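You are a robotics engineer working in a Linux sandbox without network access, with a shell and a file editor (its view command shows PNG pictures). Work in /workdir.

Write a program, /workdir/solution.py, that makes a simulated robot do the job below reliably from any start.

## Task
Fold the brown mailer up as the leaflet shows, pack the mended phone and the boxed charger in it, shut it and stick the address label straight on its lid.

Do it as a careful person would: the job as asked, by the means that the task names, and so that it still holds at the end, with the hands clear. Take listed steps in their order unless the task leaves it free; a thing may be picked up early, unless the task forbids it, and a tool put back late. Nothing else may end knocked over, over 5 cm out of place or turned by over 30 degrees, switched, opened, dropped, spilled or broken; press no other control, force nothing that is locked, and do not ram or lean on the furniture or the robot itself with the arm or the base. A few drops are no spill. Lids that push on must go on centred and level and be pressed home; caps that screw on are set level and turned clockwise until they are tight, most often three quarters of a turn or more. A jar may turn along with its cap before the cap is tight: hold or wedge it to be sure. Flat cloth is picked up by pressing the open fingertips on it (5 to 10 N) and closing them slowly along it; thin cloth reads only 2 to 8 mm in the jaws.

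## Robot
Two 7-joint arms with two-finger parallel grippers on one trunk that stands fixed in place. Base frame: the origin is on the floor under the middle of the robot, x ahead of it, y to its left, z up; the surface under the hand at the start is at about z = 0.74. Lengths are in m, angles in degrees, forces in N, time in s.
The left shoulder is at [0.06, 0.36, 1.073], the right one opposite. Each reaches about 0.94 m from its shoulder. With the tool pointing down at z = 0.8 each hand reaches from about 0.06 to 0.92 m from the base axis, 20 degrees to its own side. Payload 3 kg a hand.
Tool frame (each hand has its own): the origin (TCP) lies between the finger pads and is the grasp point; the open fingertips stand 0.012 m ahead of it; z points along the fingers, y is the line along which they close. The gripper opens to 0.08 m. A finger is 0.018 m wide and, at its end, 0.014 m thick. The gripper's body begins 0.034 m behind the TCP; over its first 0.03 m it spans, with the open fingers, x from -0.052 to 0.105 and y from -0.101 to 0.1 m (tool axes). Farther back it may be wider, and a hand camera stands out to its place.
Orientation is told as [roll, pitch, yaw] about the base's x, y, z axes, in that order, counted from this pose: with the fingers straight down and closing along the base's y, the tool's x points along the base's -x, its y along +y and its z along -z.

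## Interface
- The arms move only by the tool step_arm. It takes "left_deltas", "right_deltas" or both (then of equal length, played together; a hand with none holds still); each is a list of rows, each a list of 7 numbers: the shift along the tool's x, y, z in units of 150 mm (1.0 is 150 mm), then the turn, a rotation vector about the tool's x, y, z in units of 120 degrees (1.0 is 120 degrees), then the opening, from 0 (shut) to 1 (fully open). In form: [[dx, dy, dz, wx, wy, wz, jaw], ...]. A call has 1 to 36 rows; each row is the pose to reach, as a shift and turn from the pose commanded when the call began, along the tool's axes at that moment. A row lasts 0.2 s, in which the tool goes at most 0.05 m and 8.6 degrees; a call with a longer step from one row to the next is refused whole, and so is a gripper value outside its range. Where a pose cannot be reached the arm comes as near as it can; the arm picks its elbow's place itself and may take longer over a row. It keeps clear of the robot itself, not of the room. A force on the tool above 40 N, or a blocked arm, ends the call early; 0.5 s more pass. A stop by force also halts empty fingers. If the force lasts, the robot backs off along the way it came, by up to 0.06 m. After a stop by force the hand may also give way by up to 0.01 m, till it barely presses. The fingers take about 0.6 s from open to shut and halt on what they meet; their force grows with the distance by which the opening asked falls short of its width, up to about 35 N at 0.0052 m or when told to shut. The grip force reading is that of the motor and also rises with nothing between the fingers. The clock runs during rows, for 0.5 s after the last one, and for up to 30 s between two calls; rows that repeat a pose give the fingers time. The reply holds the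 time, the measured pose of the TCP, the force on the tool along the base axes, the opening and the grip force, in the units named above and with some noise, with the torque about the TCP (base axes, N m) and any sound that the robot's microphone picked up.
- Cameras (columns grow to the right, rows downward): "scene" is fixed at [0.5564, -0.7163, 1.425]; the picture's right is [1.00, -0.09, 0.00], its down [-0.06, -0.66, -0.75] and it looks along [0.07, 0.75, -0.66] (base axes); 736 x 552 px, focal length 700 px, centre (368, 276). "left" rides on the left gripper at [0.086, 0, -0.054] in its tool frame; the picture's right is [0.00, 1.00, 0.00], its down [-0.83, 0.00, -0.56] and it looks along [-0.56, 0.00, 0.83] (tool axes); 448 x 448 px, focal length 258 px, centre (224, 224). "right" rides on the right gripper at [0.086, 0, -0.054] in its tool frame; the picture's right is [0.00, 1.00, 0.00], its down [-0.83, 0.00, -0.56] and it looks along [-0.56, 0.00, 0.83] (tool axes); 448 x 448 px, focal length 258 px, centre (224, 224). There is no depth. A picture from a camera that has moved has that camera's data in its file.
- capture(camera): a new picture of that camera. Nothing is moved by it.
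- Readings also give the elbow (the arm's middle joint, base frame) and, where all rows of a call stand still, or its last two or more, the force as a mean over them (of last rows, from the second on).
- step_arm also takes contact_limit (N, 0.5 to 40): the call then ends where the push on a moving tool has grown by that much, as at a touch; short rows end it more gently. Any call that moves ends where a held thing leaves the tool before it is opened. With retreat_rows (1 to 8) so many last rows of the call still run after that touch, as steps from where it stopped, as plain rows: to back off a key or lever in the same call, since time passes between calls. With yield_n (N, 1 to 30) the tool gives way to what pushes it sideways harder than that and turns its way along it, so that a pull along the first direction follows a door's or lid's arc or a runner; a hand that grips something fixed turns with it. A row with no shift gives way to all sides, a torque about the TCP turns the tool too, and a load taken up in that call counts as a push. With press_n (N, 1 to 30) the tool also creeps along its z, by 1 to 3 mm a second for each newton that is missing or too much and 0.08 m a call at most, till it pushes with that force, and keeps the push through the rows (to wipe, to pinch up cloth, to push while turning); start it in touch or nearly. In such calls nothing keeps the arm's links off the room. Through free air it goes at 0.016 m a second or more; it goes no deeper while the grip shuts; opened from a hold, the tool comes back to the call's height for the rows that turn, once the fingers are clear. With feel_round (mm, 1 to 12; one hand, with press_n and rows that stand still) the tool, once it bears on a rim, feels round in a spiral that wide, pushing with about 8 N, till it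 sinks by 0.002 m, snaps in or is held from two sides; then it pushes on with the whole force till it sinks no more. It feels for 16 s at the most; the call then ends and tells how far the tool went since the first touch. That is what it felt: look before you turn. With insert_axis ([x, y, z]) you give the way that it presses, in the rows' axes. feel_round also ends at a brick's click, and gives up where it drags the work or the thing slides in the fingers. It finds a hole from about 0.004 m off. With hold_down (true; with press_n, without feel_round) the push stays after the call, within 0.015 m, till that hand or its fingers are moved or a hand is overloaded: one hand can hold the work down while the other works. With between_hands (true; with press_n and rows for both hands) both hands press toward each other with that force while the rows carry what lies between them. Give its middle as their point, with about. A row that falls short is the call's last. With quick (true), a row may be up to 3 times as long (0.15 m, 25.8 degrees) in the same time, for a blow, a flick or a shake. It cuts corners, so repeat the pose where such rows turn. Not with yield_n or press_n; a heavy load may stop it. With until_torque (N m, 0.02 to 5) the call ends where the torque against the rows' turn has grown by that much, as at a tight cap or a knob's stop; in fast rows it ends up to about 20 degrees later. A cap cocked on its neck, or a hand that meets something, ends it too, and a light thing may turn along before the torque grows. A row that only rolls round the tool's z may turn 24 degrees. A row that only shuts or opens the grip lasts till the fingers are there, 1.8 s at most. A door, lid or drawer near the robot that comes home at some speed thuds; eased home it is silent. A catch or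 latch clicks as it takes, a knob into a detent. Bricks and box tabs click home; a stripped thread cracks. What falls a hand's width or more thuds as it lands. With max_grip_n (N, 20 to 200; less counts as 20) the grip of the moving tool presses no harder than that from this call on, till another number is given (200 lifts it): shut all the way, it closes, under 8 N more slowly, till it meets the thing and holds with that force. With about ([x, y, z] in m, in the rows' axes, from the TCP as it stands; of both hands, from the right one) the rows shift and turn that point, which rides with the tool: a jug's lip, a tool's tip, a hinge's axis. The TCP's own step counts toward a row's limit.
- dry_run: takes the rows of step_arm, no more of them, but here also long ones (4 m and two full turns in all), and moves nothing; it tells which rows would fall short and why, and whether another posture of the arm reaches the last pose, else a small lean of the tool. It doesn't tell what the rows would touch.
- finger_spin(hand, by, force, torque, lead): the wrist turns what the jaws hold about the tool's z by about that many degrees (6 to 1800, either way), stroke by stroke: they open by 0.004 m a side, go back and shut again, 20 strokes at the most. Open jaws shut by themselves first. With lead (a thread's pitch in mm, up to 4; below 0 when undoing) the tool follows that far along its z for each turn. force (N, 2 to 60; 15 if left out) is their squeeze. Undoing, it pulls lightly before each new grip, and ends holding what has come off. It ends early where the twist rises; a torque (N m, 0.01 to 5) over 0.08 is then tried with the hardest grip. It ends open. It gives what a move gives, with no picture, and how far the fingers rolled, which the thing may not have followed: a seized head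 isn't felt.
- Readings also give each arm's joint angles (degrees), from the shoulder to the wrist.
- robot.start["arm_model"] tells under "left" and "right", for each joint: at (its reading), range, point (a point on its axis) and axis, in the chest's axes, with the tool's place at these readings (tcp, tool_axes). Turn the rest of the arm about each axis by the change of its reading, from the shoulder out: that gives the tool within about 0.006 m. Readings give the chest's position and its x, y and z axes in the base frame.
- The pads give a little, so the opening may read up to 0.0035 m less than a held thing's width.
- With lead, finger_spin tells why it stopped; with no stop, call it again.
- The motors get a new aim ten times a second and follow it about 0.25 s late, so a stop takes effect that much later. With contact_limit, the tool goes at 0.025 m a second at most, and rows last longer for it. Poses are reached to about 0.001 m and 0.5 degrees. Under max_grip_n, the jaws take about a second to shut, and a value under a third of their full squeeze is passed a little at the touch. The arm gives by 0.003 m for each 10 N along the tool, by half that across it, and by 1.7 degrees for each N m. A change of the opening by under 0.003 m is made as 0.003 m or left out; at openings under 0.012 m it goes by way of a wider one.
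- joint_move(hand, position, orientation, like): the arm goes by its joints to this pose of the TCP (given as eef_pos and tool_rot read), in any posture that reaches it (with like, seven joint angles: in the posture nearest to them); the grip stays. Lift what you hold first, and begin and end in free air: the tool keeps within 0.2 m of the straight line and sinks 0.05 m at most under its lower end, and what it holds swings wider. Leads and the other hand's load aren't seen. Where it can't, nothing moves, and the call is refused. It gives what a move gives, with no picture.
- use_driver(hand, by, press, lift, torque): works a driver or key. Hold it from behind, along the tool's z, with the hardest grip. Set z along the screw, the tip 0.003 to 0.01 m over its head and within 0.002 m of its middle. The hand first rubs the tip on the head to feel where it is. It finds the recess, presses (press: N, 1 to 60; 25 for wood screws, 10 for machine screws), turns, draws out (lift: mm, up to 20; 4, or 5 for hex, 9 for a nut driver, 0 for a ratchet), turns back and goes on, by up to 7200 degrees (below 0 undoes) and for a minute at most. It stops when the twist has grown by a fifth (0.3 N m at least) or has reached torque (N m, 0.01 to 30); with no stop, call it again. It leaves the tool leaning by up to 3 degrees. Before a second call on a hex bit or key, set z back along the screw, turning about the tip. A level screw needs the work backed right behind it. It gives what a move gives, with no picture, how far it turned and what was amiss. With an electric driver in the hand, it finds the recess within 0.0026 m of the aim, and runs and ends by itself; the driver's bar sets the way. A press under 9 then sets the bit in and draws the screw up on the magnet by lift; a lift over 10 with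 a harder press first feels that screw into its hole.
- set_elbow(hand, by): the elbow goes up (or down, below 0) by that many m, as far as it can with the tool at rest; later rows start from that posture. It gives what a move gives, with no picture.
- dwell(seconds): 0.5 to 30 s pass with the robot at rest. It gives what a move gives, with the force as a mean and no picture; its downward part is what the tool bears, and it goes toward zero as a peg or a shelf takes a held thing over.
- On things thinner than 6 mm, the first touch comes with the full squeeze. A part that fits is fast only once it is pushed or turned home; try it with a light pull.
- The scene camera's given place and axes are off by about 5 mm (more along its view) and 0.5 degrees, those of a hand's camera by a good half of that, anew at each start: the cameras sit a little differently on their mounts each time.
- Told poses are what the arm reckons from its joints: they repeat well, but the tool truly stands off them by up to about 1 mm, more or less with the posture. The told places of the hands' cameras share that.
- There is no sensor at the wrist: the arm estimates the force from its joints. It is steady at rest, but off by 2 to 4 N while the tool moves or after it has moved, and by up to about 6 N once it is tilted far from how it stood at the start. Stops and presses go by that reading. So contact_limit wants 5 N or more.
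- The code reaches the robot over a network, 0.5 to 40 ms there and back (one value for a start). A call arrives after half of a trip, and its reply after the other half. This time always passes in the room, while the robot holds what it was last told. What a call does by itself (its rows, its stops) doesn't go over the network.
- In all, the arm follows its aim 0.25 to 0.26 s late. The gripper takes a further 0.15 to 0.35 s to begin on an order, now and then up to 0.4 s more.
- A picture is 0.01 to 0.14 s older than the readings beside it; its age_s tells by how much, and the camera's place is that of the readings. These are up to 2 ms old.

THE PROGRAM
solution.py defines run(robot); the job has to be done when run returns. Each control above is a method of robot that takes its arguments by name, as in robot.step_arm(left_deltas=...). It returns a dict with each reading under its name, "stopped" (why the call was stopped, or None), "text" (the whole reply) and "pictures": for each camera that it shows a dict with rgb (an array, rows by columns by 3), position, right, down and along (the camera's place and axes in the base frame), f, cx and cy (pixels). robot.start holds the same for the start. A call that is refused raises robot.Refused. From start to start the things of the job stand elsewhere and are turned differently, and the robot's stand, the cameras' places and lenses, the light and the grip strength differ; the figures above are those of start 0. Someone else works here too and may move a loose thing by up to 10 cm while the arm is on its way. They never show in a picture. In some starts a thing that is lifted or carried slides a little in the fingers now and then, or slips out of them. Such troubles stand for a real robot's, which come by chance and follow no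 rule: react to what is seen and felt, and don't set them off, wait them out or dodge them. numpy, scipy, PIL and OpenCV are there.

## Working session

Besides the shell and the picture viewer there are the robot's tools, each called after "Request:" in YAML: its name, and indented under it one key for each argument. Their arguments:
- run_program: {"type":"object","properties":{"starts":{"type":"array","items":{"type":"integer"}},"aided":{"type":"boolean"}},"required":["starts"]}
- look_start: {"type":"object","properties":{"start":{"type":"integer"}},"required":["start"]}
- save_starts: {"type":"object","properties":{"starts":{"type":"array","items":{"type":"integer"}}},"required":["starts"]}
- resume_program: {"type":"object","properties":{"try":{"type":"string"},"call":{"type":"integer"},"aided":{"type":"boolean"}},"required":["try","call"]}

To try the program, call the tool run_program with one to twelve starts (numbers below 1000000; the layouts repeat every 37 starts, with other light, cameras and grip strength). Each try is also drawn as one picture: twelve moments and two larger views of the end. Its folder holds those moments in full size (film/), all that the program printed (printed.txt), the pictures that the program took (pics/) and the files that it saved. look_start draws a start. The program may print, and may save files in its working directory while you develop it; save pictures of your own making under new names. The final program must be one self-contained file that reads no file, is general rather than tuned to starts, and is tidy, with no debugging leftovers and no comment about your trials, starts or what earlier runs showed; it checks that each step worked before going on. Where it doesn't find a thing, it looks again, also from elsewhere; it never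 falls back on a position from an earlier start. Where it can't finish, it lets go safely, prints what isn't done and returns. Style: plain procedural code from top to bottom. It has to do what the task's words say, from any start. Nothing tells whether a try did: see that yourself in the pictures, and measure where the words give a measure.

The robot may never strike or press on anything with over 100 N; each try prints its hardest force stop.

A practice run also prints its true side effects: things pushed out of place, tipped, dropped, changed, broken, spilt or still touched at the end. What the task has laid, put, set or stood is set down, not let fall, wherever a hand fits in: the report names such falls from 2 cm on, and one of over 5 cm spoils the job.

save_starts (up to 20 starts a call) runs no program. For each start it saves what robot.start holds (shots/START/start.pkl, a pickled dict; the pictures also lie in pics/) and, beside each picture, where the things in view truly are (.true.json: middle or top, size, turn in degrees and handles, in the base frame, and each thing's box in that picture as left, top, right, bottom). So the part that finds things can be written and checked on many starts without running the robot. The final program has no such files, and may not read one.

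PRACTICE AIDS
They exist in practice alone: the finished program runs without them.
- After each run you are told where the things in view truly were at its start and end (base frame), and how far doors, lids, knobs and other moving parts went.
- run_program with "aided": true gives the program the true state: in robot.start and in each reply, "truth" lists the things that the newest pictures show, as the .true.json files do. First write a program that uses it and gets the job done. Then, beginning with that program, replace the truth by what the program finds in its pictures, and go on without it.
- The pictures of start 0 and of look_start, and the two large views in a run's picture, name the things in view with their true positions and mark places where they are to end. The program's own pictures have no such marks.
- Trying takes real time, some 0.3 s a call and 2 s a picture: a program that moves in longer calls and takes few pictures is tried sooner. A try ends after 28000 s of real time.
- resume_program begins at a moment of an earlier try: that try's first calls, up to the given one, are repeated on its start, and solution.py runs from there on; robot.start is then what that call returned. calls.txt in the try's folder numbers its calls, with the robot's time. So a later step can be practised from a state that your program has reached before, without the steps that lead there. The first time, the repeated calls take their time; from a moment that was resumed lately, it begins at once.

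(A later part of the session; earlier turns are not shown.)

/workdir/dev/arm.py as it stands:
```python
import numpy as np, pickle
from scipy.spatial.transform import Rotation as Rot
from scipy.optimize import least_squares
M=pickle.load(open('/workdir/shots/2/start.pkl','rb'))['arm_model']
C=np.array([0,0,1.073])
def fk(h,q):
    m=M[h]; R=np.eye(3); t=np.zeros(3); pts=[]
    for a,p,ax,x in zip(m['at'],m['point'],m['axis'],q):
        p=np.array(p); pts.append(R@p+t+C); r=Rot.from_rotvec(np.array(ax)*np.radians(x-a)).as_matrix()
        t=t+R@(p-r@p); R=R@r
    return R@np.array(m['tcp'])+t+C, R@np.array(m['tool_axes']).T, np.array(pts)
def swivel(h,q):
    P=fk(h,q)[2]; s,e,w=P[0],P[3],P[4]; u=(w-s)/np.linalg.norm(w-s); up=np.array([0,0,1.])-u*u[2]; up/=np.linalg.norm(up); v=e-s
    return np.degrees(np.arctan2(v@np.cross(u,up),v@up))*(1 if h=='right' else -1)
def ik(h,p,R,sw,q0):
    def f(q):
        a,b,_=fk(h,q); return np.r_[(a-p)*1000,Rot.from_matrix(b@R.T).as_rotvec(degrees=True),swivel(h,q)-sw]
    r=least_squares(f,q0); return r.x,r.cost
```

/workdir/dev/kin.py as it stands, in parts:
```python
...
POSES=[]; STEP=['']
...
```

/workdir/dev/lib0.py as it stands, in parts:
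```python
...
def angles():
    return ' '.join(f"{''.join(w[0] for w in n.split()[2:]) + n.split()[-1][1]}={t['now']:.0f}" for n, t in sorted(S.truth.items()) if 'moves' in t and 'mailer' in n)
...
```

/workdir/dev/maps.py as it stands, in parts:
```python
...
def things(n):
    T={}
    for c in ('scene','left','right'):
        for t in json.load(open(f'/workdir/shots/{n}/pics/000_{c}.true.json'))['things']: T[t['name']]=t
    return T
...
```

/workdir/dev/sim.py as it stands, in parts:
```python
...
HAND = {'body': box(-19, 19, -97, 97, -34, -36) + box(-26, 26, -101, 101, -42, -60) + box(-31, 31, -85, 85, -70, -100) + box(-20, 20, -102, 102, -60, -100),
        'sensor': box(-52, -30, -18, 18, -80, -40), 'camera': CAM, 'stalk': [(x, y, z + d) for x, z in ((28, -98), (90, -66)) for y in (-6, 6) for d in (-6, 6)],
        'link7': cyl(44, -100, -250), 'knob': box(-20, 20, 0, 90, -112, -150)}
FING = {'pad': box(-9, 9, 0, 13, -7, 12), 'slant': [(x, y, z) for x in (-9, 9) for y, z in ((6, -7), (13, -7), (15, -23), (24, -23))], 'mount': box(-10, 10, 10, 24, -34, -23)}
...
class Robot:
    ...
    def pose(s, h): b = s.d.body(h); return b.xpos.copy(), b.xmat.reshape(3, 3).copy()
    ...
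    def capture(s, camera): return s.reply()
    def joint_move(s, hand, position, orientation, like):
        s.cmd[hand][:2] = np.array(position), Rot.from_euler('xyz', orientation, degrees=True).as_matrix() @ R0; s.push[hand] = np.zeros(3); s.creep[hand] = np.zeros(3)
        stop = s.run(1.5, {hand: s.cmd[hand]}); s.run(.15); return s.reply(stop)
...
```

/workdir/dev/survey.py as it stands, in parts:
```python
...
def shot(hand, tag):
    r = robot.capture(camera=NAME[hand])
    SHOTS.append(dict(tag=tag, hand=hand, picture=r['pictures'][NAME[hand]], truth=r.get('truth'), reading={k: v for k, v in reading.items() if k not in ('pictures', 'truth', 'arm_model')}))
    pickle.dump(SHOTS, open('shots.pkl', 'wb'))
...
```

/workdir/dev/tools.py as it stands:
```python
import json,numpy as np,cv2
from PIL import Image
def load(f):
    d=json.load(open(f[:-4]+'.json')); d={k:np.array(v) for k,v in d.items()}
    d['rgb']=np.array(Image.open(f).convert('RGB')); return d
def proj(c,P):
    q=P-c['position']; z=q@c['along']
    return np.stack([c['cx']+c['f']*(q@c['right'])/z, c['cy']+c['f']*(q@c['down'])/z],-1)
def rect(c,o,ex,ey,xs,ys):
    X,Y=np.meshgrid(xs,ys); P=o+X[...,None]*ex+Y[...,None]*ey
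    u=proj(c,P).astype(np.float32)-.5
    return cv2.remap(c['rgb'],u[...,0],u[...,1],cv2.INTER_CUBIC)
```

View /workdir/view/a.png

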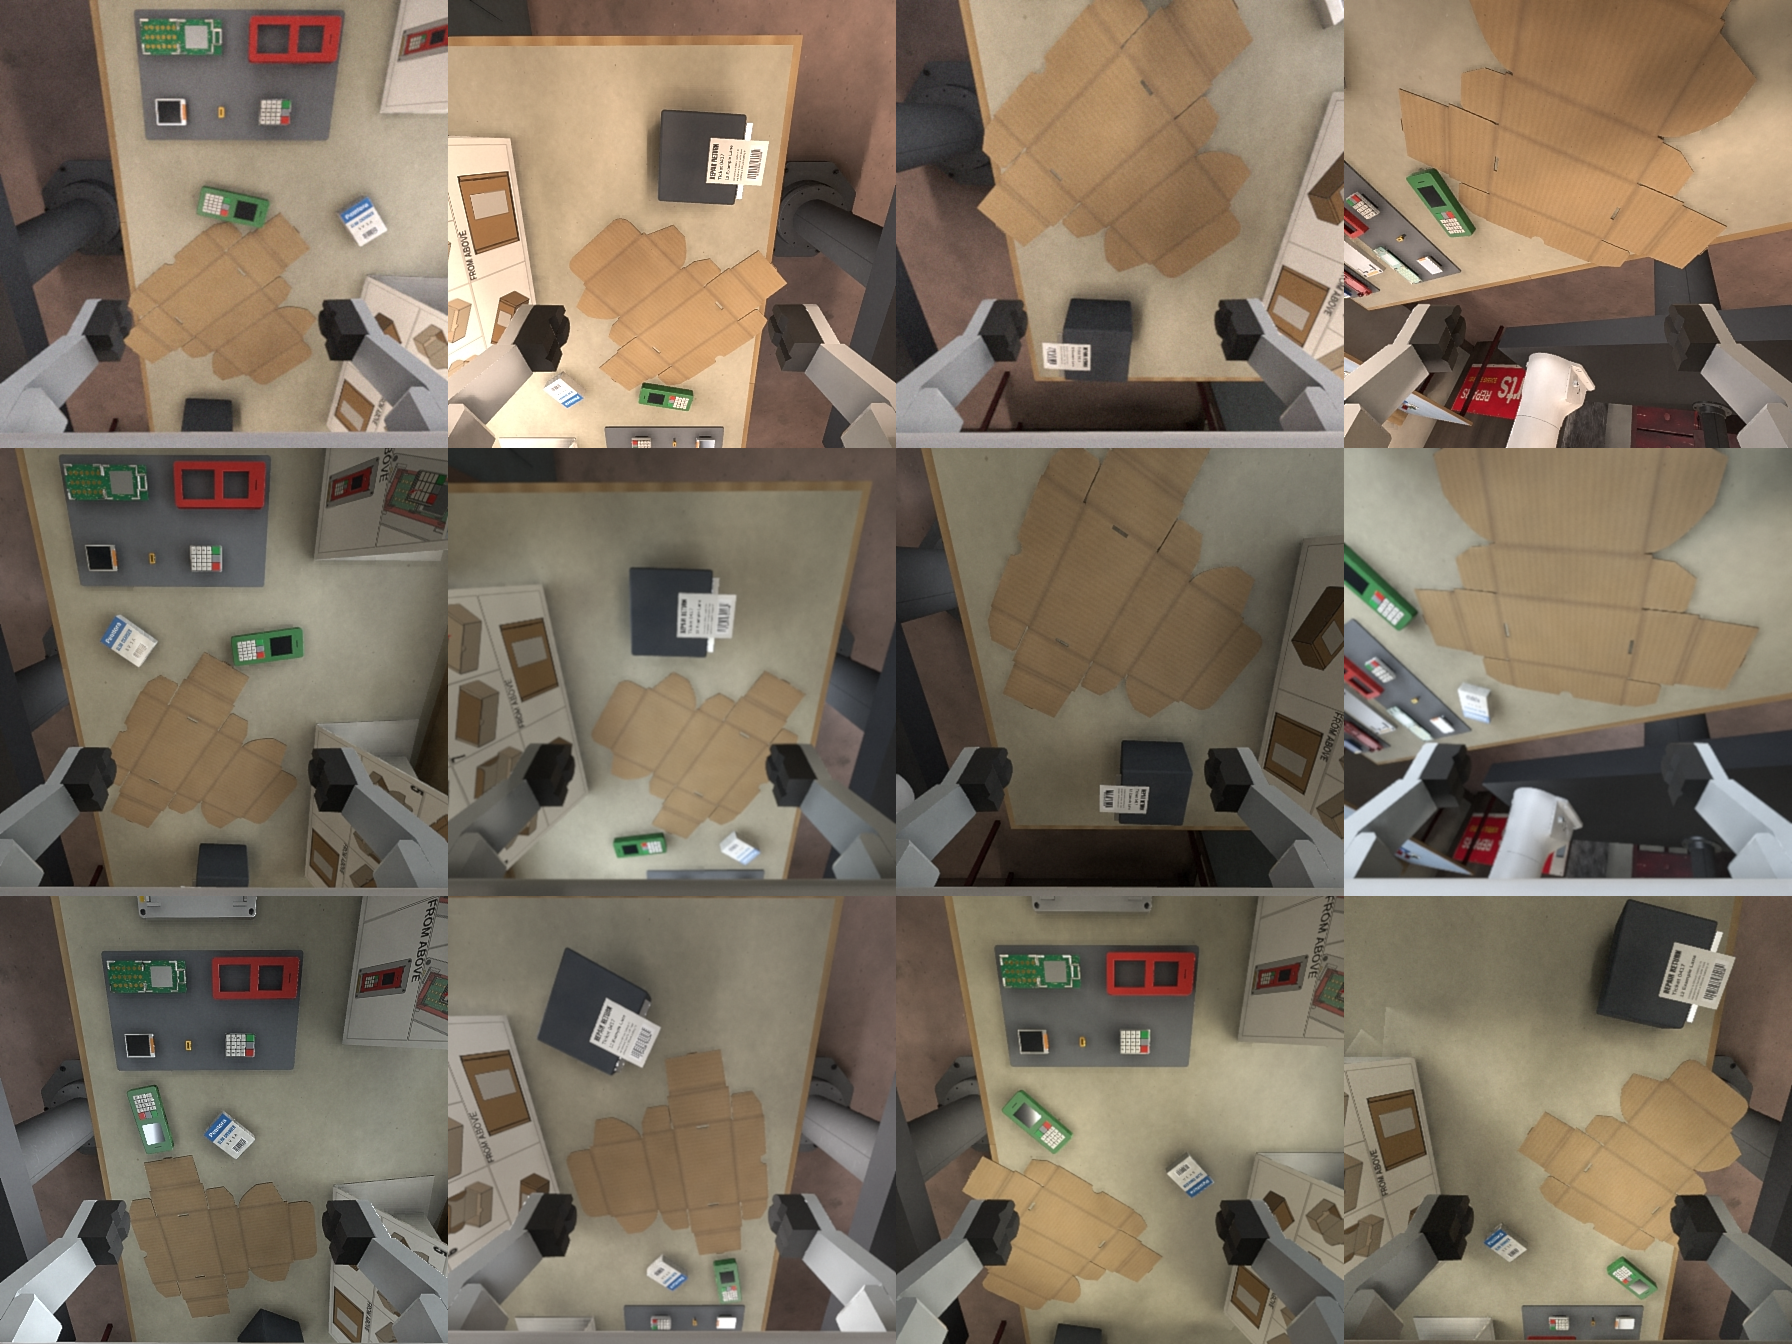

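```bash
cd /workdir; mkdir -p src; cat > src/a_base.py <<'E'
"""Fold the mailer, pack the phone and the charger, shut the lid and stick the label on it.

Lengths are in mm and angles in degrees. The mailer's frame has its origin on the table under the
middle of the base, X along the base to the right, Y towards the lid and Z up.
"""
import itertools

import cv2
import numpy as np
from scipy.spatial.transform import Rotation

LEFT, RIGHT = -1, 1
NAME = {LEFT: 'left', RIGHT: 'right'}
DOWN = np.diag([-1., 1., -1.])
STAY = (None, None, None)
TABLE = 740.

robot = None
reading = {}    # the newest readings
aim = {}        # hand: place, rotation and opening that it was last told
mount = {}      # hand: shift and turn by which its camera sits off the told place
frame = {}      # origin and axes of the mailer
bend = {}       # panel: angle at its crease


class Trouble(Exception):
    """A step did not work."""


# ---------------------------------------------------------------- geometry

def vec(*values):
    return np.array(values, float)


def sin(degrees):
    return np.sin(np.radians(degrees))


def cos(degrees):
    return np.cos(np.radians(degrees))


def wrap(degrees, period=360):
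    return (degrees + period / 2) % period - period / 2


def turn(axis, degrees):
    return cv2.Rodrigues(vec(*axis) * np.radians(degrees))[0]


def spin(degrees):
    return turn((0, 0, 1), degrees)


def block(*spans):
    return vec(*itertools.product(*spans))


def placed(points, pose):
    """Points of a thing in the base frame, the thing standing on the table at (x, y, yaw)."""
    return np.asarray(points, float) @ spin(pose[2]).T + vec(pose[0], pose[1], TABLE)


def set_frame(pose):
    frame.update(pose=vec(*pose), origin=vec(pose[0], pose[1], TABLE), axes=spin(pose[2]))


def world(point):
    return frame['origin'] + frame['axes'] @ np.asarray(point, float)


def local(point):
    return (point - frame['origin']) @ frame['axes']


def both_halves(half):
    return half + [(-x, y) for x, y in half[::-1]]


# panel: the panel that it hangs on, and its outline, which ends with the crease
PANELS = {'base': (None, both_halves([(91, -51.5), (91, 51.5)])),
          'front wall': ('base', both_halves([(-87.5, -51.5), (-87.5, -109.5)])),
          'back wall': ('base', both_halves([(87.5, 51.5), (87.5, 109.4)])),
          'lid': ('back wall', both_halves([(79.5, 109.4), (79.5, 209.1)])),
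          'tuck': ('lid', both_halves([(74.5, 209.1), (74.5, 239), (68.6, 253), (54.5, 259)]))}
for half in NAME:
    for panel, parent, outline in (
            ('front ear', 'front wall', [(87.5, -107), (110, -106), (135, -90), (135, -54), (87.5, -54)]),
            ('back ear', 'back wall', [(87.5, 54), (135, 54), (135, 90), (110, 106), (87.5, 107)]),
            ('outer wall', 'base', [(91, -52), (149, -52), (149, 52), (91, 52)]),
            ('wall top', ('outer wall', half), [(149, -48), (155.6, -48), (155.6, 48), (149, 48)]),
            ('inner wall', ('wall top', half), [(155.6, -48), (211.5, -45.5), (211.5, 45.5), (155.6, 48)]),
            ('wing', 'lid', [(79.5, 111), (100, 120), (117, 138), (128, 153), (128, 183), (79.5, 202)])):
        PANELS[panel, half] = parent, [(half * x, y) for x, y in outline[::half]]


def mailer_solids(angles):
    """Corners of each panel, 3 mm thick, in the mailer's frame."""
    motions, solids = {None: (np.eye(3), np.zeros(3))}, []
    for panel, (parent, outline) in PANELS.items():
        rotation, shift = motions[parent]
        pivot, axis = vec(*outline[0], 1.5), vec(*outline[0], 0) - vec(*outline[-1], 0)
        fold = turn(axis / np.linalg.norm(axis), angles.get(panel, 0))
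        rotation, shift = motions[panel] = rotation @ fold, shift + rotation @ (pivot - fold @ pivot)
        solids.append(vec(*[(x, y, z) for z in (0, 3) for x, y in outline]) @ rotation.T + shift)
    return solids
E
cat > src/c_vision.py <<'E'


# ---------------------------------------------------------------- pictures

def robot_solids():
    """Rough shapes of both hands and forearms in the base frame."""
    solids = []
    for hand in NAME:
        place, rotation = measured(hand)
        parts = [block((-32, 32), (-103, 103), (-36, -100)), block((-54, 0), (-20, 20), (-40, -80))]
        for side in NAME:
            inner = gap(hand) / 2
            parts.append(np.r_[block((-10, 10), side * (inner + vec(-1, 15)), (13, -7)),
                               block((-11, 11), side * (inner + vec(4, 26)), (-23, -36))])
        parts += [block((20, 110), (-20, 20), (-40, -100)), block((-60, 60), (-60, 90), (-100, -260))]
        solids += [part @ rotation.T + place for part in parts]
        bulk = block(*[(-70, 70)] * 3)
        solids.append(np.r_[bulk + place - 210 * rotation[:, 2], bulk + vec(*reading[NAME[hand] + '_elbow']) * 1000])
    return solids


def project(view, points, offset=None):
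    """Pixels of points; offset is the camera's place on its mount, if not the known one."""
    offset = mount[view['hand']] if offset is None else offset
    seen = ((points - view['position']) @ view['axes'] - offset[:3]) @ turn(offset[3:], 1)
    return view['centre'] + view['f'] * seen[..., :2] / np.maximum(seen[..., 2:], 10)


def cover(view, outlines):
    mask = np.zeros(view['logs'].shape[:2], np.uint8)
    for pixels in outlines:
        cv2.fillConvexPoly(mask, cv2.convexHull(np.int32(pixels * 16)), 1, shift=4)
    return mask


def sample(image, pixels, outside=0):
    spots = np.float32(pixels).reshape(-1, pixels.shape[-2], 2)
    values = [cv2.remap(image, spots[row:row + 30000], None, cv2.INTER_LINEAR, borderValue=outside)
              for row in range(0, len(spots), 30000)]
    return np.concatenate(values).reshape(pixels.shape[:-1] + image.shape[2:])


def make_view(hand, picture):
    view = dict(hand=hand, position=vec(*picture['position']) * 1000, f=picture['f'],
                centre=vec(picture['cx'], picture['cy']) - .5,
                axes=np.column_stack([picture['right'], picture['down'], picture['along']]),
                logs=np.log(cv2.GaussianBlur(np.float32(picture['rgb']), (0, 0), .8) + 6))
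    solids = robot_solids()
    own = solids[:4] if hand == LEFT else solids[7:11]
    other = solids[7:] if hand == LEFT else solids[:7]
    ahead = [solid for solid in own + other if ((solid - view['position']) @ view['axes'][:, 2] > 10).any()]
    view['hidden'] = cv2.dilate(cover(view, [project(view, solid) for solid in ahead]), np.ones((13, 13), np.uint8))
    return view


def look(hand):
    return make_view(hand, robot.capture(camera=NAME[hand])['pictures'][NAME[hand]])


BROWN, GREEN, BLUE, BRIGHT = (1, -.3, -.7), (-1, 1, 0), (-.7, -.3, 1), (0, 0, 1)


def tint(view, colour):
    """How strongly each pixel has a colour. Ratios of the channels keep shadows out of it."""
    return view['logs'] @ np.float32(colour)


def edge_offsets(view, image, outlines, reach):
    """Find the picture's edges near the rim of a set of convex outlines.

    Gives for each sampled point of the rim: the two corners that it lies between, its share of the
    way, the outward normal, how far out the edge lies and how strong it is.
    """
    pixels, mask = np.concatenate(outlines), cover(view, outlines)
    points, first = [], 0
    for outline in outlines:
        hull = first + cv2.convexHull(np.float32(outline), returnPoints=False).ravel()
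        for a, b in zip(hull, np.roll(hull, -1)):
            length = min(np.linalg.norm(pixels[b] - pixels[a]), 600)
            points += [(a, b, step / length) for step in np.arange(3, length - 2, 4)]
        first += len(outline)
    a, b, share = vec(*points).reshape(-1, 3).T
    a, b = a.astype(int), b.astype(int)
    along = pixels[b] - pixels[a]
    normal = along[:, ::-1] * (1, -1) / np.linalg.norm(along, axis=1, keepdims=True)
    steps = np.arange(-reach - 2, reach + 2.1, .5)
    lines = (pixels[a] + share[:, None] * along)[:, None] + steps[:, None] * normal[:, None]
    keep = ~sample(mask, lines[:, (steps >= 2) & (steps <= 5)]).any(1) & ~sample(view['hidden'], lines, 1).any(1)
    profile = sample(image, lines)[keep]
    drop = (profile[:, :-6] + profile[:, 1:-5] + profile[:, 2:-4] - profile[:, 4:-2] - profile[:, 5:-1] - profile[:, 6:]) / 3
    best = np.argmax(drop[:, 1:-1] * (1 - .5 * (steps[4:-4] / reach) ** 2), 1) + 1
    before, peak, after = (drop[np.arange(len(best)), best + shift] for shift in (-1, 0, 1))
    offset = steps[best + 3] + np.clip(.25 * (after - before) / np.maximum(2 * peak - before - after, 1e-6), -.5, .5)
    return a[keep], b[keep], share[keep], normal[keep], offset, peak


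def fit(views, colour, outlines_of, guess, spread, reaches=(10, 7, 5, 3, 3, 3)):
    """Adjust a model's values till its outline lies on the edges of the things of that colour.

    outlines_of(values) gives the outlines in each view. Tells the values and the share of the rim that was found.
    """
    values, images = vec(*guess), [tint(view, colour) for view in views]
    for reach in reaches:
        outlines = outlines_of(values)
        nudged = [outlines_of(values + nudge) for nudge in np.eye(len(values)) * .05]
        slopes, offsets, strengths = [], [], []
        for index, view in enumerate(views):
            a, b, share, normal, offset, strength = edge_offsets(view, images[index], outlines[index], reach)
            moves = (np.stack([np.concatenate(other[index]) for other in nudged]) - np.concatenate(outlines[index])) / .05
            slopes.append(((moves[:, a] + share[:, None] * (moves[:, b] - moves[:, a])) * normal).sum(2).T)
            offsets.append(offset)
            strengths.append(strength)
        slopes, offsets, strengths = map(np.concatenate, (slopes, offsets, strengths))
        if len(offsets) < 12:
            return values, 0.
        trust, step = np.clip(strengths / .05 - .5, 0, 1), np.zeros(len(values))
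        for _ in range(6):
            weights = .25 * trust / (1 + ((offsets - slopes @ step) / (reach / 4)) ** 2) ** 2
            step = np.linalg.solve(slopes.T * weights @ slopes + np.diag(1 / vec(*spread) ** 2),
                                   slopes.T @ (weights * offsets) + (guess - values) / vec(*spread) ** 2)
        values += step
    return values, np.mean((trust > .3) & (abs(offsets - slopes @ step) < 1.5))


def mean_tint(views, images, points, places, yaw):
    """Mean of the images over a thing's points, for each of the thing's places. Unseen points count as 0."""
    spots = placed(points, (0, 0, yaw)) + np.c_[places, np.zeros(len(places))][:, None]
    total = seen = 0
    for view, image in zip(views, images):
        pixels, clear = project(view, spots), np.float32(1 - view['hidden'])
        total, seen = total + sample(image * clear, pixels), seen + sample(clear, pixels)
    return (total / np.maximum(seen, 1)).mean(1)


def search(score, places, yaws):
    """The pose that scores best, and its score. score(places, yaw) rates all places at once."""
    scores = np.array([score(places, yaw) for yaw in yaws])
    yaw, place = np.unravel_index(scores.argmax(), scores.shape)
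    return vec(*places[place], yaws[yaw]), scores.max()
E
cat > dev/vt.py <<'E'
"""offline vision tests"""
import pickle,sys,time,glob
for f in ('a_base','c_vision'): exec(compile(open(f'/workdir/src/{f}.py').read(),f,'exec'))
np.set_printoptions(precision=2,suppress=True,linewidth=200)
def measured(hand):
    return np.array(reading[NAME[hand] + '_eef_pos']) * 1000, Rotation.from_euler('xyz', reading[NAME[hand] + '_tool_rot'], degrees=True).as_matrix() @ DOWN
def gap(hand): return reading[NAME[hand] + '_finger_gap'] * 1000
for h in NAME: mount[h]=np.zeros(6)
def load(path):
    V=[];T={}
    for s in pickle.load(open(path,'rb')):
        reading.update(s['reading']); v=make_view(s['hand'],s['picture']); v['rgb']=s['picture']['rgb']; v['tag']=s['tag']; v['truth']={t['name']:t for t in s['truth'] or []}; V.append(v)
        for k,t in v['truth'].items(): T.setdefault(k,t)
    return V,T
def tp(t): return vec(t['centre'][0]*1000,t['centre'][1]*1000,t['yaw'])
def draw(v,outl,k=1,col=(0,255,255)):
    im=cv2.resize(v['rgb'],None,fx=k,fy=k,interpolation=cv2.INTER_CUBIC); hd=cv2.resize(v['hidden'],None,fx=k,fy=k)>0; im[hd]=im[hd]*.6+(80,0,0)
    for o in outl: cv2.polylines(im,[cv2.convexHull(np.int32(((o+.5)*k-.5)*16))],1,col,1,cv2.LINE_AA,4)
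    return im
def sheet(ims,cols):
    ims=list(ims)+[ims[0]*0]*(-len(ims)%cols); cv2.imwrite('/workdir/view/a.png',np.vstack([np.hstack(ims[i:i+cols]) for i in range(0,len(ims),cols)])[...,::-1])
if __name__=='__main__': exec(sys.argv[1])
E
python3 dev/vt.py "
ims=[]
for s in (1,15):
    V,T=load(f'runs/054_start{s}/shots.pkl'); p=tp(T['brown mailer']); S=mailer_solids({})
    def O(v): 
        W=[placed(q,v[:3]) for q in S]
        return [[project(w,q,v[3:9] if w['hand']==LEFT else v[9:15]) for q in W] for w in V]
    t=time.time(); v,q=fit(V,BROWN,O,np.r_[p+(4,-4,2),np.zeros(12)],[30,30,10]+[3,3,3,.35,.35,.35]*2); print(s,p,v,q,time.time()-t)
    for w,o in zip(V,O(v)):
        r=edge_offsets(w,tint(w,BROWN),o,3); print(len(r[4]),'med off %.2f mad %.2f strength %.2f'%(np.median(r[4]),np.median(abs(r[4])),np.median(r[5])))
    ims+=[draw(V[i],O(v)[i]) for i in (0,1,3,7)]
sheet(ims,4)
"
```

```text
1 [ 560.   35. -138.] [ 559.84   34.86 -138.36    0.38   -2.11   -3.16   -0.27   -0.04    0.07    0.44   -2.15    2.14    0.03    0.07    0.21] 0.8672225785760103 0.3337888717651367
116 med off -0.06 mad 0.29 strength 0.11
124 med off 0.22 mad 0.36 strength 0.13
209 med off 0.01 mad 0.34 strength 0.11
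209 med off 0.00 mad 0.39 strength 0.11
233 med off 0.12 mad 0.44 strength 0.10
232 med off 0.09 mad 0.45 strength 0.12
205 med off -0.03 mad 0.30 strength 0.12
232 med off 0.09 mad 0.49 strength 0.12
15 [ 491.   18. -120.] [ 491.59   18.17 -120.21    4.52   -1.14   -0.03   -0.      0.01   -0.13   -0.71   -1.18   -1.48   -0.35    0.2     0.09] 0.9574603174603175 0.33164548873901367
113 med off -0.04 mad 0.26 strength 0.12
120 med off 0.03 mad 0.31 strength 0.10
210 med off -0.02 mad 0.28 strength 0.11
229 med off -0.02 mad 0.35 strength 0.11
224 med off 0.07 mad 0.41 strength 0.11
249 med off 0.03 mad 0.33 strength 0.10
211 med off 0.07 mad 0.32 strength 0.10
219 med off -0.08 mad 0.36 strength 0.10
```

View /workdir/view/a.png

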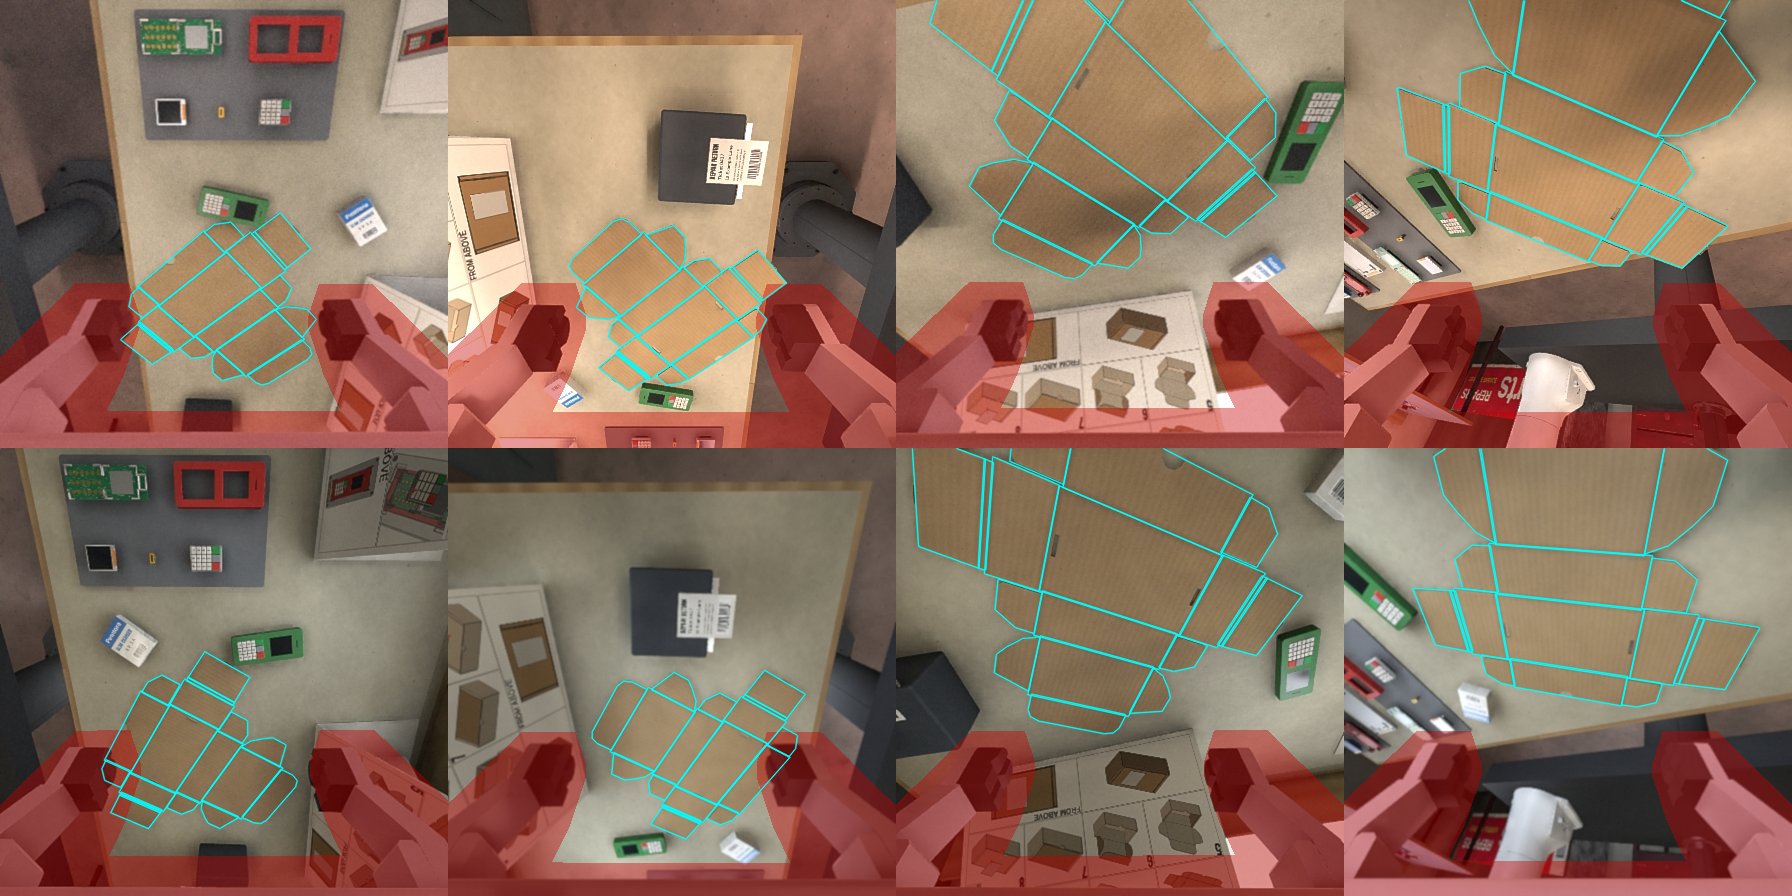

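```bash
cd /workdir; cat > /tmp/room.py <<'E'
from maps import things
from scipy.spatial import ConvexHull
P=[];rng=np.random.default_rng(0)
parts=[np.array(v,float) for v in sim.HAND.values()]
for st,h,p,R,o in POSES:
    pts=parts+[np.array([(x,s*(y+o/2),z) for x,y,z in v]) for v in sim.FING.values() for s in (1,-1)]
    for q in pts:
        q=q@R.T+p
        if q[:,2].min()<82 and abs(q[:,0]).max()>200:
            a=q[rng.integers(len(q),size=60)];b=q[rng.integers(len(q),size=60)];P.append(np.r_[q,a+(b-a)*rng.random((60,1))])
P=np.concatenate(P); P=P[P[:,2]<80]; P=np.unique((P/4).round(),axis=0)*4
for z in (14,20,30,45,80):
    Q=P[P[:,2]<=z]; print(z,[(y,int(Q[abs(Q[:,1]-y)<=20,0].min(initial=0)),int(Q[abs(Q[:,1]-y)<=20,0].max(initial=0))) for y in range(-160,200,40)])
hi=P[P[:,0]>150][:,:2]; lo=P[(P[:,2]<=14)][:,0].min()
for n in range(37):
    T=things(n); off={'parts rest':(0,0),'display module':(100,45),'keypad':(-55,45),'earpiece':(25,45),'main board':(80,-50),'front shell':(-75,-47)}
    k=[k for k in off if k in T]
    if not k or 'address label' not in T: print(n,'?',k); continue
    mx,my=np.array(T[k[0]]['centre'][:2])*1000+off[k[0]]; L=T['address label']; ya=L['yaw']; lc=np.array(L['centre'][:2])*1000; fc=lc+45*np.array([-sin(ya),cos(ya)])
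    x=max(490,mx-200+140); best=None
    for y in range(-200,150,2):
        W=np.c_[x+hi[:,1],y-hi[:,0]]-fc; l=np.abs(W@spin(ya)[:2,:2]+(0,6))-(60,65); df=np.hypot(*np.maximum(l,0).T).min(); dm=my-85-(y-lo)
        if best is None or min(df,dm)>best[0]: best=(round(min(df,dm)),y)
    print(n,'mat',int(mx),int(my-85),'label',lc.astype(int),ya,'x',int(x),'clear,y',best)
E
python3 dev/kin.py "$(cat /tmp/room.py)"
```

```text
14 [(-160, 0, 0), (-120, 0, 0), (-80, 0, 0), (-40, -240, 240), (0, -240, 0), (40, 0, 240), (80, 0, 0), (120, 0, 0), (160, 0, 0)]
20 [(-160, -256, 0), (-120, -256, 0), (-80, 0, 0), (-40, -240, 240), (0, -240, 0), (40, 0, 240), (80, 0, 0), (120, 0, 0), (160, 0, 0)]
30 [(-160, -256, 0), (-120, -256, 0), (-80, -256, 0), (-40, -256, 240), (0, -240, 248), (40, -228, 244), (80, 0, 0), (120, 0, 0), (160, 0, 0)]
45 [(-160, -260, 0), (-120, -260, 0), (-80, -260, 240), (-40, -264, 240), (0, -248, 264), (40, -244, 264), (80, 0, 240), (120, 0, 0), (160, 0, 0)]
80 [(-160, -260, 0), (-120, -264, 260), (-80, -344, 260), (-40, -344, 260), (0, -256, 344), (40, -260, 344), (80, -260, 260), (120, -260, 260), (160, 0, 0)]
0 mat 610 380 label [ 704 -329] -78.0 x 550 clear,y (78, 62)
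1 mat 610 330 label [ 502 -303] -93.0 x 550 clear,y (0, -200)
2 mat 560 330 label [ 684 -370] -94.0 x 500 clear,y (83, 6)
3 mat 560 280 label [ 648 -375] -91.0 x 500 clear,y (50, -10)
4 mat 560 430 label [ 659 -254] -70.0 x 500 clear,y (68, 122)
5 mat 560 280 label [ 497 -406] -84.0 x 500 clear,y (19, 20)
6 mat 660 280 label [ 570 -370] -98.0 x 600 clear,y (3, 36)
7 mat 660 430 label [ 763 -244] -61.0 x 600 clear,y (78, -200)
8 mat 560 280 label [ 651 -333] -117.0 x 500 clear,y (48, -10)
9 mat 660 280 label [ 599 -434] -67.0 x 600 clear,y (26, 12)
10 mat 560 380 label [ 598 -279] -62.0 x 500 clear,y (28, 112)
11 mat 710 230 label [ 761 -457] -76.0 x 650 clear,y (51, -62)
12 ? []
13 mat 560 280 label [ 653 -420] -95.0 x 500 clear,y (72, -34)
14 mat 610 280 label [ 701 -389] -119.0 x 550 clear,y (68, -28)
15 mat 510 330 label [ 542 -293] -92.0 x 490 clear,y (7, 82)
16 mat 610 280 label [ 642 -434] -72.0 x 550 clear,y (45, -6)
17 mat 560 280 label [ 570 -398] -98.0 x 500 clear,y (32, 4)
18 mat 610 280 label [ 672 -424] -76.0 x 550 clear,y (62, -24)
19 ? []
20 ? []
21 ? []
22 mat 610 230 label [ 497 -459] -59.0 x 550 clear,y (0, -200)
23 ? []
24 mat 660 330 label [ 687 -350] -71.0 x 600 clear,y (29, 60)
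25 mat 560 380 label [ 446 -300] -103.0 x 500 clear,y (21, 118)
26 ? []
27 mat 610 230 label [ 649 -447] -117.0 x 550 clear,y (56, -66)
28 mat 560 280 label [ 436 -397] -102.0 x 500 clear,y (20, 20)
29 mat 560 380 label [ 631 -298] -81.0 x 500 clear,y (60, 80)
30 mat 560 230 label [ 625 -474] -81.0 x 500 clear,y (70, -86)
31 mat 610 280 label [ 693 -425] -95.0 x 550 clear,y (72, -34)
32 mat 660 330 label [ 710 -385] -63.0 x 600 clear,y (53, 36)
33 mat 660 230 label [ 786 -457] -53.0 x 600 clear,y (78, -88)
34 mat 710 380 label [ 734 -276] -120.0 x 650 clear,y (43, 96)
35 mat 560 330 label [ 666 -348] -68.0 x 500 clear,y (67, 22)
36 mat 610 280 label [ 660 -398] -97.0 x 550 clear,y (57, -18)
```

```bash
cd /workdir; cat > /tmp/room2.py <<'E'
import sys; sys.path.insert(0,'/workdir/dev')
exec(open('/workdir/src/a_base.py').read())
from maps import things
def rim(x0,x1,y0,y1): return [(x,y) for x in np.linspace(x0,x1,9) for y in np.linspace(y0,y1,9)]
hi=vec(*rim(200,262,-102,102),*rim(260,344,-20,20),*rim(100,262,-100,120))
lo=vec(*rim(-242,-200,-55,0),*rim(-214,214,-48,48),*rim(-128,128,-107,200))
for n in range(37):
    T=things(n); off={'parts rest':(0,0),'display module':(100,45),'keypad':(-55,45),'earpiece':(25,45),'main board':(80,-50),'front shell':(-75,-47)}
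    k=[k for k in off if k in T]
    if not k or 'address label' not in T: continue
    mx,my=np.array(T[k[0]]['centre'][:2])*1000+off[k[0]]; L=T['address label']; ya=L['yaw']; lc=np.array(L['centre'][:2])*1000; fc=lc+45*np.array([-sin(ya),cos(ya)])
    edge=mx-200; best=None
    for yaw in range(-106,-73,4):
      R=spin(yaw)[:2,:2]
      for x in range(490,700,5):
        if x+(vec((30,-135))@R.T)[0,0]<edge or x+(vec((55,259),(-55,259))@R.T)[:,0].max()>max(edge+410,776): continue
        for y in range(-120,150,4):
          W=hi@R.T+(x,y)-fc; l=np.abs(W@spin(ya)[:2,:2]+(0,6))-(60,65); df=np.hypot(*np.maximum(l,0).T).min(); dm=my-85-(y+(lo@R.T)[:,1].max())
          s=min(df,dm,25)-abs(yaw+90)*.5
          if best is None or s>best[0]: best=(s,round(min(df,dm)),x,y,yaw)
    if best[0]<25: print(n,int(edge),best)
E
python3 /tmp/room2.py
```

```text
1 410 (np.float64(9.960143400361137), 18, 555, 76, -74)
5 360 (np.float64(18.0), 18, 495, 20, -90)
6 460 (np.float64(13.514739189019604), 22, 600, 8, -106)
15 310 (np.float64(22.752893781195667), 25, 490, 60, -94)
22 410 (19.0, 25, 545, -32, -78)
25 360 (np.float64(21.1772463273863), 21, 515, 116, -90)
28 360 (21.0, 25, 510, 12, -82)
```

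```bash
cd /workdir; cat > /tmp/lab.py <<'E'
import sys; sys.path.insert(0,'/workdir/dev')
exec(open('/workdir/src/a_base.py').read())
from maps import things
import arm
from scipy.optimize import least_squares
np.set_printoptions(precision=0,suppress=True)
lim=np.array(arm.M['right']['range']); print(lim.tolist())
def ik(p,R,like):
    def f(q):
        a,b,_=arm.fk('right',q); return np.r_[(a*1000-p),Rot.from_matrix(b@R.T).as_rotvec(degrees=True),(q-like)*.003]
    r=least_squares(f,np.clip(like,lim[:,0]+3,lim[:,1]-3),bounds=(lim[:,0]+2,lim[:,1]-2)); return r.x,np.linalg.norm(r.fun[:6])
Rot=Rotation
for n in range(37):
    T=things(n)
    if 'address label' not in T: print(n,'?'); continue
    L=T['address label']; ya=L['yaw']; lc=np.array(L['centre'][:2])*1000; out=[]
    for phi in (0,-20,20,-40,40):
        R=spin(ya)@turn((1,0,0),55)@spin(-180)@DOWN@turn((0,1,0),phi)
        p=placed((0,-23,79.5),(*lc,ya))-R[:,2]*12; w=p-R[:,2]*208; d=np.linalg.norm(w-(60,-360,1073))
        if phi==0 and d>380: break
        q,e=ik(p,R,vec(-70,55,75,140,-80,60,-35)); out.append(f'{phi}: d{d:.0f} e{e:.0f} q4 {q[3]:.0f} q6 {q[5]:.0f}')
    if out: print(n,lc,ya,' | '.join(out))
E
python3 /tmp/lab.py
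```

```text
[[-164.0, 164.0], [-99.0, 99.0], [-164.0, 164.0], [6.0, 174.0], [-164.0, 164.0], [-33.0, 179.0], [-209.0, 119.0]]
1 [ 502. -303.] -93.0 0: d279 e0 q4 161 q6 53 | -20: d281 e2 q4 156 q6 35 | 20: d321 e0 q4 162 q6 86 | -40: d324 e0 q4 146 q6 10 | 40: d388 e0 q4 152 q6 100
5 [ 497. -406.] -84.0 0: d276 e0 q4 158 q6 38 | -20: d320 e0 q4 147 q6 10 | 20: d274 e0 q4 162 q6 51 | -40: d389 e0 q4 130 q6 -31 | 40: d315 e0 q4 163 q6 89
6 [ 570. -370.] -98.0 0: d334 e0 q4 150 q6 49 | -20: d342 e0 q4 145 q6 31 | 20: d368 e0 q4 152 q6 80 | -40: d388 e0 q4 136 q6 6 | 40: d430 e0 q4 144 q6 96
15 [ 542. -293.] -92.0 0: d315 e0 q4 156 q6 56 | -20: d317 e1 q4 150 q6 35 | 20: d355 e0 q4 156 q6 84 | -40: d360 e0 q4 140 q6 10 | 40: d420 e0 q4 146 q6 99
17 [ 570. -398.] -98.0 0: d334 e2 q4 150 q6 49 | -20: d348 e0 q4 143 q6 28 | 20: d362 e0 q4 153 q6 77 | -40: d398 e0 q4 135 q6 0 | 40: d421 e0 q4 146 q6 94
19 [ 384. -476.] -97.0 0: d199 e3 q4 168 q6 27 | -20: d248 e0 q4 158 q6 3 | 20: d197 e2 q4 172 q6 38 | -40: d320 e0 q4 164 q6 32 | 40: d244 e0 q4 172 q6 58
20 [ 502. -437.] -90.0 0: d281 e1 q4 157 q6 40 | -20: d322 e0 q4 147 q6 12 | 20: d284 e0 q4 162 q6 60 | -40: d389 e0 q4 131 q6 -29 | 40: d328 e0 q4 161 q6 89
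22 [ 497. -459.] -59.0 0: d356 e0 q4 141 q6 -5 | -20: d429 e0 q4 145 q6 41 | 20: d301 e0 q4 150 q6 22 | -40: d505 e0 q4 133 q6 60 | 40: d282 e6 q4 160 q6 53
23 [ 597. -350.] -67.0 0: d379 e0 q4 137 q6 24 | -20: d433 e0 q4 136 q6 8 | 20: d357 e4 q4 146 q6 48 | -40: d505 e0 q4 133 q6 34 | 40: d377 e0 q4 150 q6 76
25 [ 446. -300.] -103.0 0: d250 e0 q4 172 q6 75 | -20: d228 e10 q4 167 q6 44 | 20: d310 e0 q4 165 q6 94 | -40: d255 e0 q4 157 q6 17 | 40: d384 e0 q4 152 q6 101
26 [ 553. -334.] -86.0 0: d317 e3 q4 153 q6 49 | -20: d341 e0 q4 144 q6 23 | 20: d337 e0 q4 157 q6 74 | -40: d397 e0 q4 143 q6 5 | 40: d391 e0 q4 151 q6 94
28 [ 436. -397.] -102.0 0: d218 e4 q4 170 q6 47 | -20: d230 e0 q4 163 q6 27 | 20: d256 e0 q4 172 q6 77 | -40: d284 e0 q4 153 q6 0 | 40: d323 e0 q4 163 q6 97
```

```bash
cd /workdir; cat > /tmp/reach.py <<'E'
from scipy.optimize import least_squares
# wrist-centre distance from the shoulder for each step, per work pose
print([np.round(np.array(p),3).tolist() for p in arm.M['right']['point']], arm.M['right']['tcp'])
steps=list(dict.fromkeys(p[0] for p in POSES))
A=spin(-90)
print(' '*26,*[f'{x},{y}'.rjust(9) for x,y in ((490,-90),(490,120),(550,-60),(600,-90),(600,60),(640,-60),(640,100))])
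for s in steps:
    row=[]
    for x,y in ((490,-90),(490,120),(550,-60),(600,-90),(600,60),(640,-60),(640,100)):
        D=[]
        for st,h,p,R,o in POSES:
            if st!=s or p[2]>135 and 'crease' not in s and 'lid' not in s: continue
            P=A@p+(x,y,740); z=(A@R)[:,2]; w=P-z*210-vec(60,-360*h,1073); ax=w@z; rad=np.sqrt(max(w@w-ax*ax,0))
            D.append((np.hypot(ax,rad-88),np.hypot(ax,rad+88)))
        D=np.array(D); row.append(f'{D[:,1].min():4.0f}/{D[:,0].max():4.0f}')
    print(s[:26].ljust(26),*row)
E
python3 dev/kin.py "$(cat /tmp/reach.py)"; python3 - <<'E'
import sys; sys.path.insert(0,'/workdir/dev')
import arm,numpy as np
for q4 in (6,20,27,40,170,174):
    P=arm.fk('right',[0,0,0,q4,0,90,0]); print(q4,np.linalg.norm(P[2][4]-P[2][1]).round(3),np.linalg.norm(P[2][5]-P[2][1]).round(3),np.linalg.norm(P[2][6]-P[0]).round(3))
E
```

```text
[[0.06, -0.36, 0.0], [0.06, -0.36, 0.0], [0.012, -0.36, 0.312], [0.093, -0.355, 0.325], [0.469, -0.33, 0.215], [0.469, -0.33, 0.215], [0.557, -0.325, 0.108]] [0.5573, -0.3248, 0.0077]
                             490,-90   490,120   550,-60   600,-90    600,60   640,-60   640,100
pin_side(LEFT)              597/ 441  523/ 366  634/ 476  693/ 532  642/ 481  717/ 555  674/ 512
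flip_back_ear(RIGHT)        604/ 472  686/ 581  669/ 537  711/ 572  755/ 635  757/ 619  808/ 689
pin_side(RIGHT)             528/ 439  613/ 535  593/ 505  636/ 545  680/ 598  681/ 591  733/ 652
flip_back_ear(LEFT)         597/ 563  523/ 461  634/ 593  693/ 651  642/ 582  717/ 669  674/ 606
fold_front_wall()           471/ 569  589/ 530  537/ 604  562/ 661  653/ 605  612/ 683  709/ 633
grip_front_wall(LEFT)       584/ 562  466/ 478  609/ 598  667/ 655  591/ 599  683/ 678  614/ 627
fold_front_ear(RIGHT)       462/ 373  591/ 500  529/ 439  561/ 470  636/ 543  610/ 518  692/ 598
grip_front_wall(RIGHT)      478/ 363  606/ 493  545/ 431  580/ 463  650/ 537  628/ 511  705/ 592
fold_front_ear(LEFT)        570/ 479  448/ 360  597/ 504  654/ 561  573/ 482  668/ 576  595/ 503
flip_inner_wall(RIGHT)      478/ 366  586/ 449  545/ 428  580/ 471  650/ 513  628/ 514  705/ 566
raise_back_wall()           552/ 509  440/ 431  578/ 546  636/ 604  563/ 550  652/ 627  588/ 579
lift_outer_wall(RIGHT)      522/ 378  594/ 488  586/ 444  631/ 481  666/ 542  674/ 528  718/ 597
hold_back_wall()            554/ 453  442/ 365  580/ 487  638/ 545  566/ 486  654/ 567  591/ 515
lock_side(RIGHT)            507/ 405  442/ 494  569/ 444  617/ 491  566/ 543  654/ 526  591/ 598
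pin_wall_top(RIGHT)         443/ 368  565/ 485  510/ 435  546/ 470  611/ 536  593/ 518  666/ 591
flip_inner_wall(LEFT)       477/ 398  408/ 302  514/ 427  572/ 484  524/ 420  596/ 503  559/ 447
lift_outer_wall(LEFT)       485/ 400  409/ 291  520/ 424  579/ 481  527/ 406  602/ 496  560/ 428
lock_side(LEFT)             505/ 474  413/ 368  536/ 502  594/ 560  534/ 490  615/ 577  564/ 514
crease_wing(LEFT)           550/ 479  449/ 406  579/ 508  637/ 564  571/ 518  655/ 583  598/ 554
pin_wall_top(LEFT)          544/ 382  432/ 280  570/ 410  628/ 467  556/ 399  645/ 484  582/ 425
crease_wing(RIGHT)          443/ 408  565/ 491  510/ 470  546/ 515  611/ 545  593/ 557  666/ 596
crease_tuck(RIGHT)          464/ 505  575/ 625  529/ 572  567/ 605  625/ 675  613/ 653  680/ 731
pin_wall_top(LEFT,-44,25)   520/ 376  399/ 271  543/ 404  601/ 461  523/ 392  615/ 479  548/ 419
stand_lid_up(RIGHT)         606/ 669  734/ 760  673/ 734  705/ 771  779/ 826  753/ 818  835/ 879
guide_wings_in()            492/ 428  399/ 444  543/ 465  600/ 523  523/ 510  615/ 547  548/ 563
tuck_in(RIGHT)              453/ 415  484/ 539  518/ 482  542/ 515  603/ 586  592/ 563  635/ 642
6 0.708 0.708 0.1
20 0.718 0.718 0.1
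27 0.719 0.719 0.1
40 0.715 0.715 0.1
170 0.235 0.235 0.1
174 0.213 0.213 0.1
```

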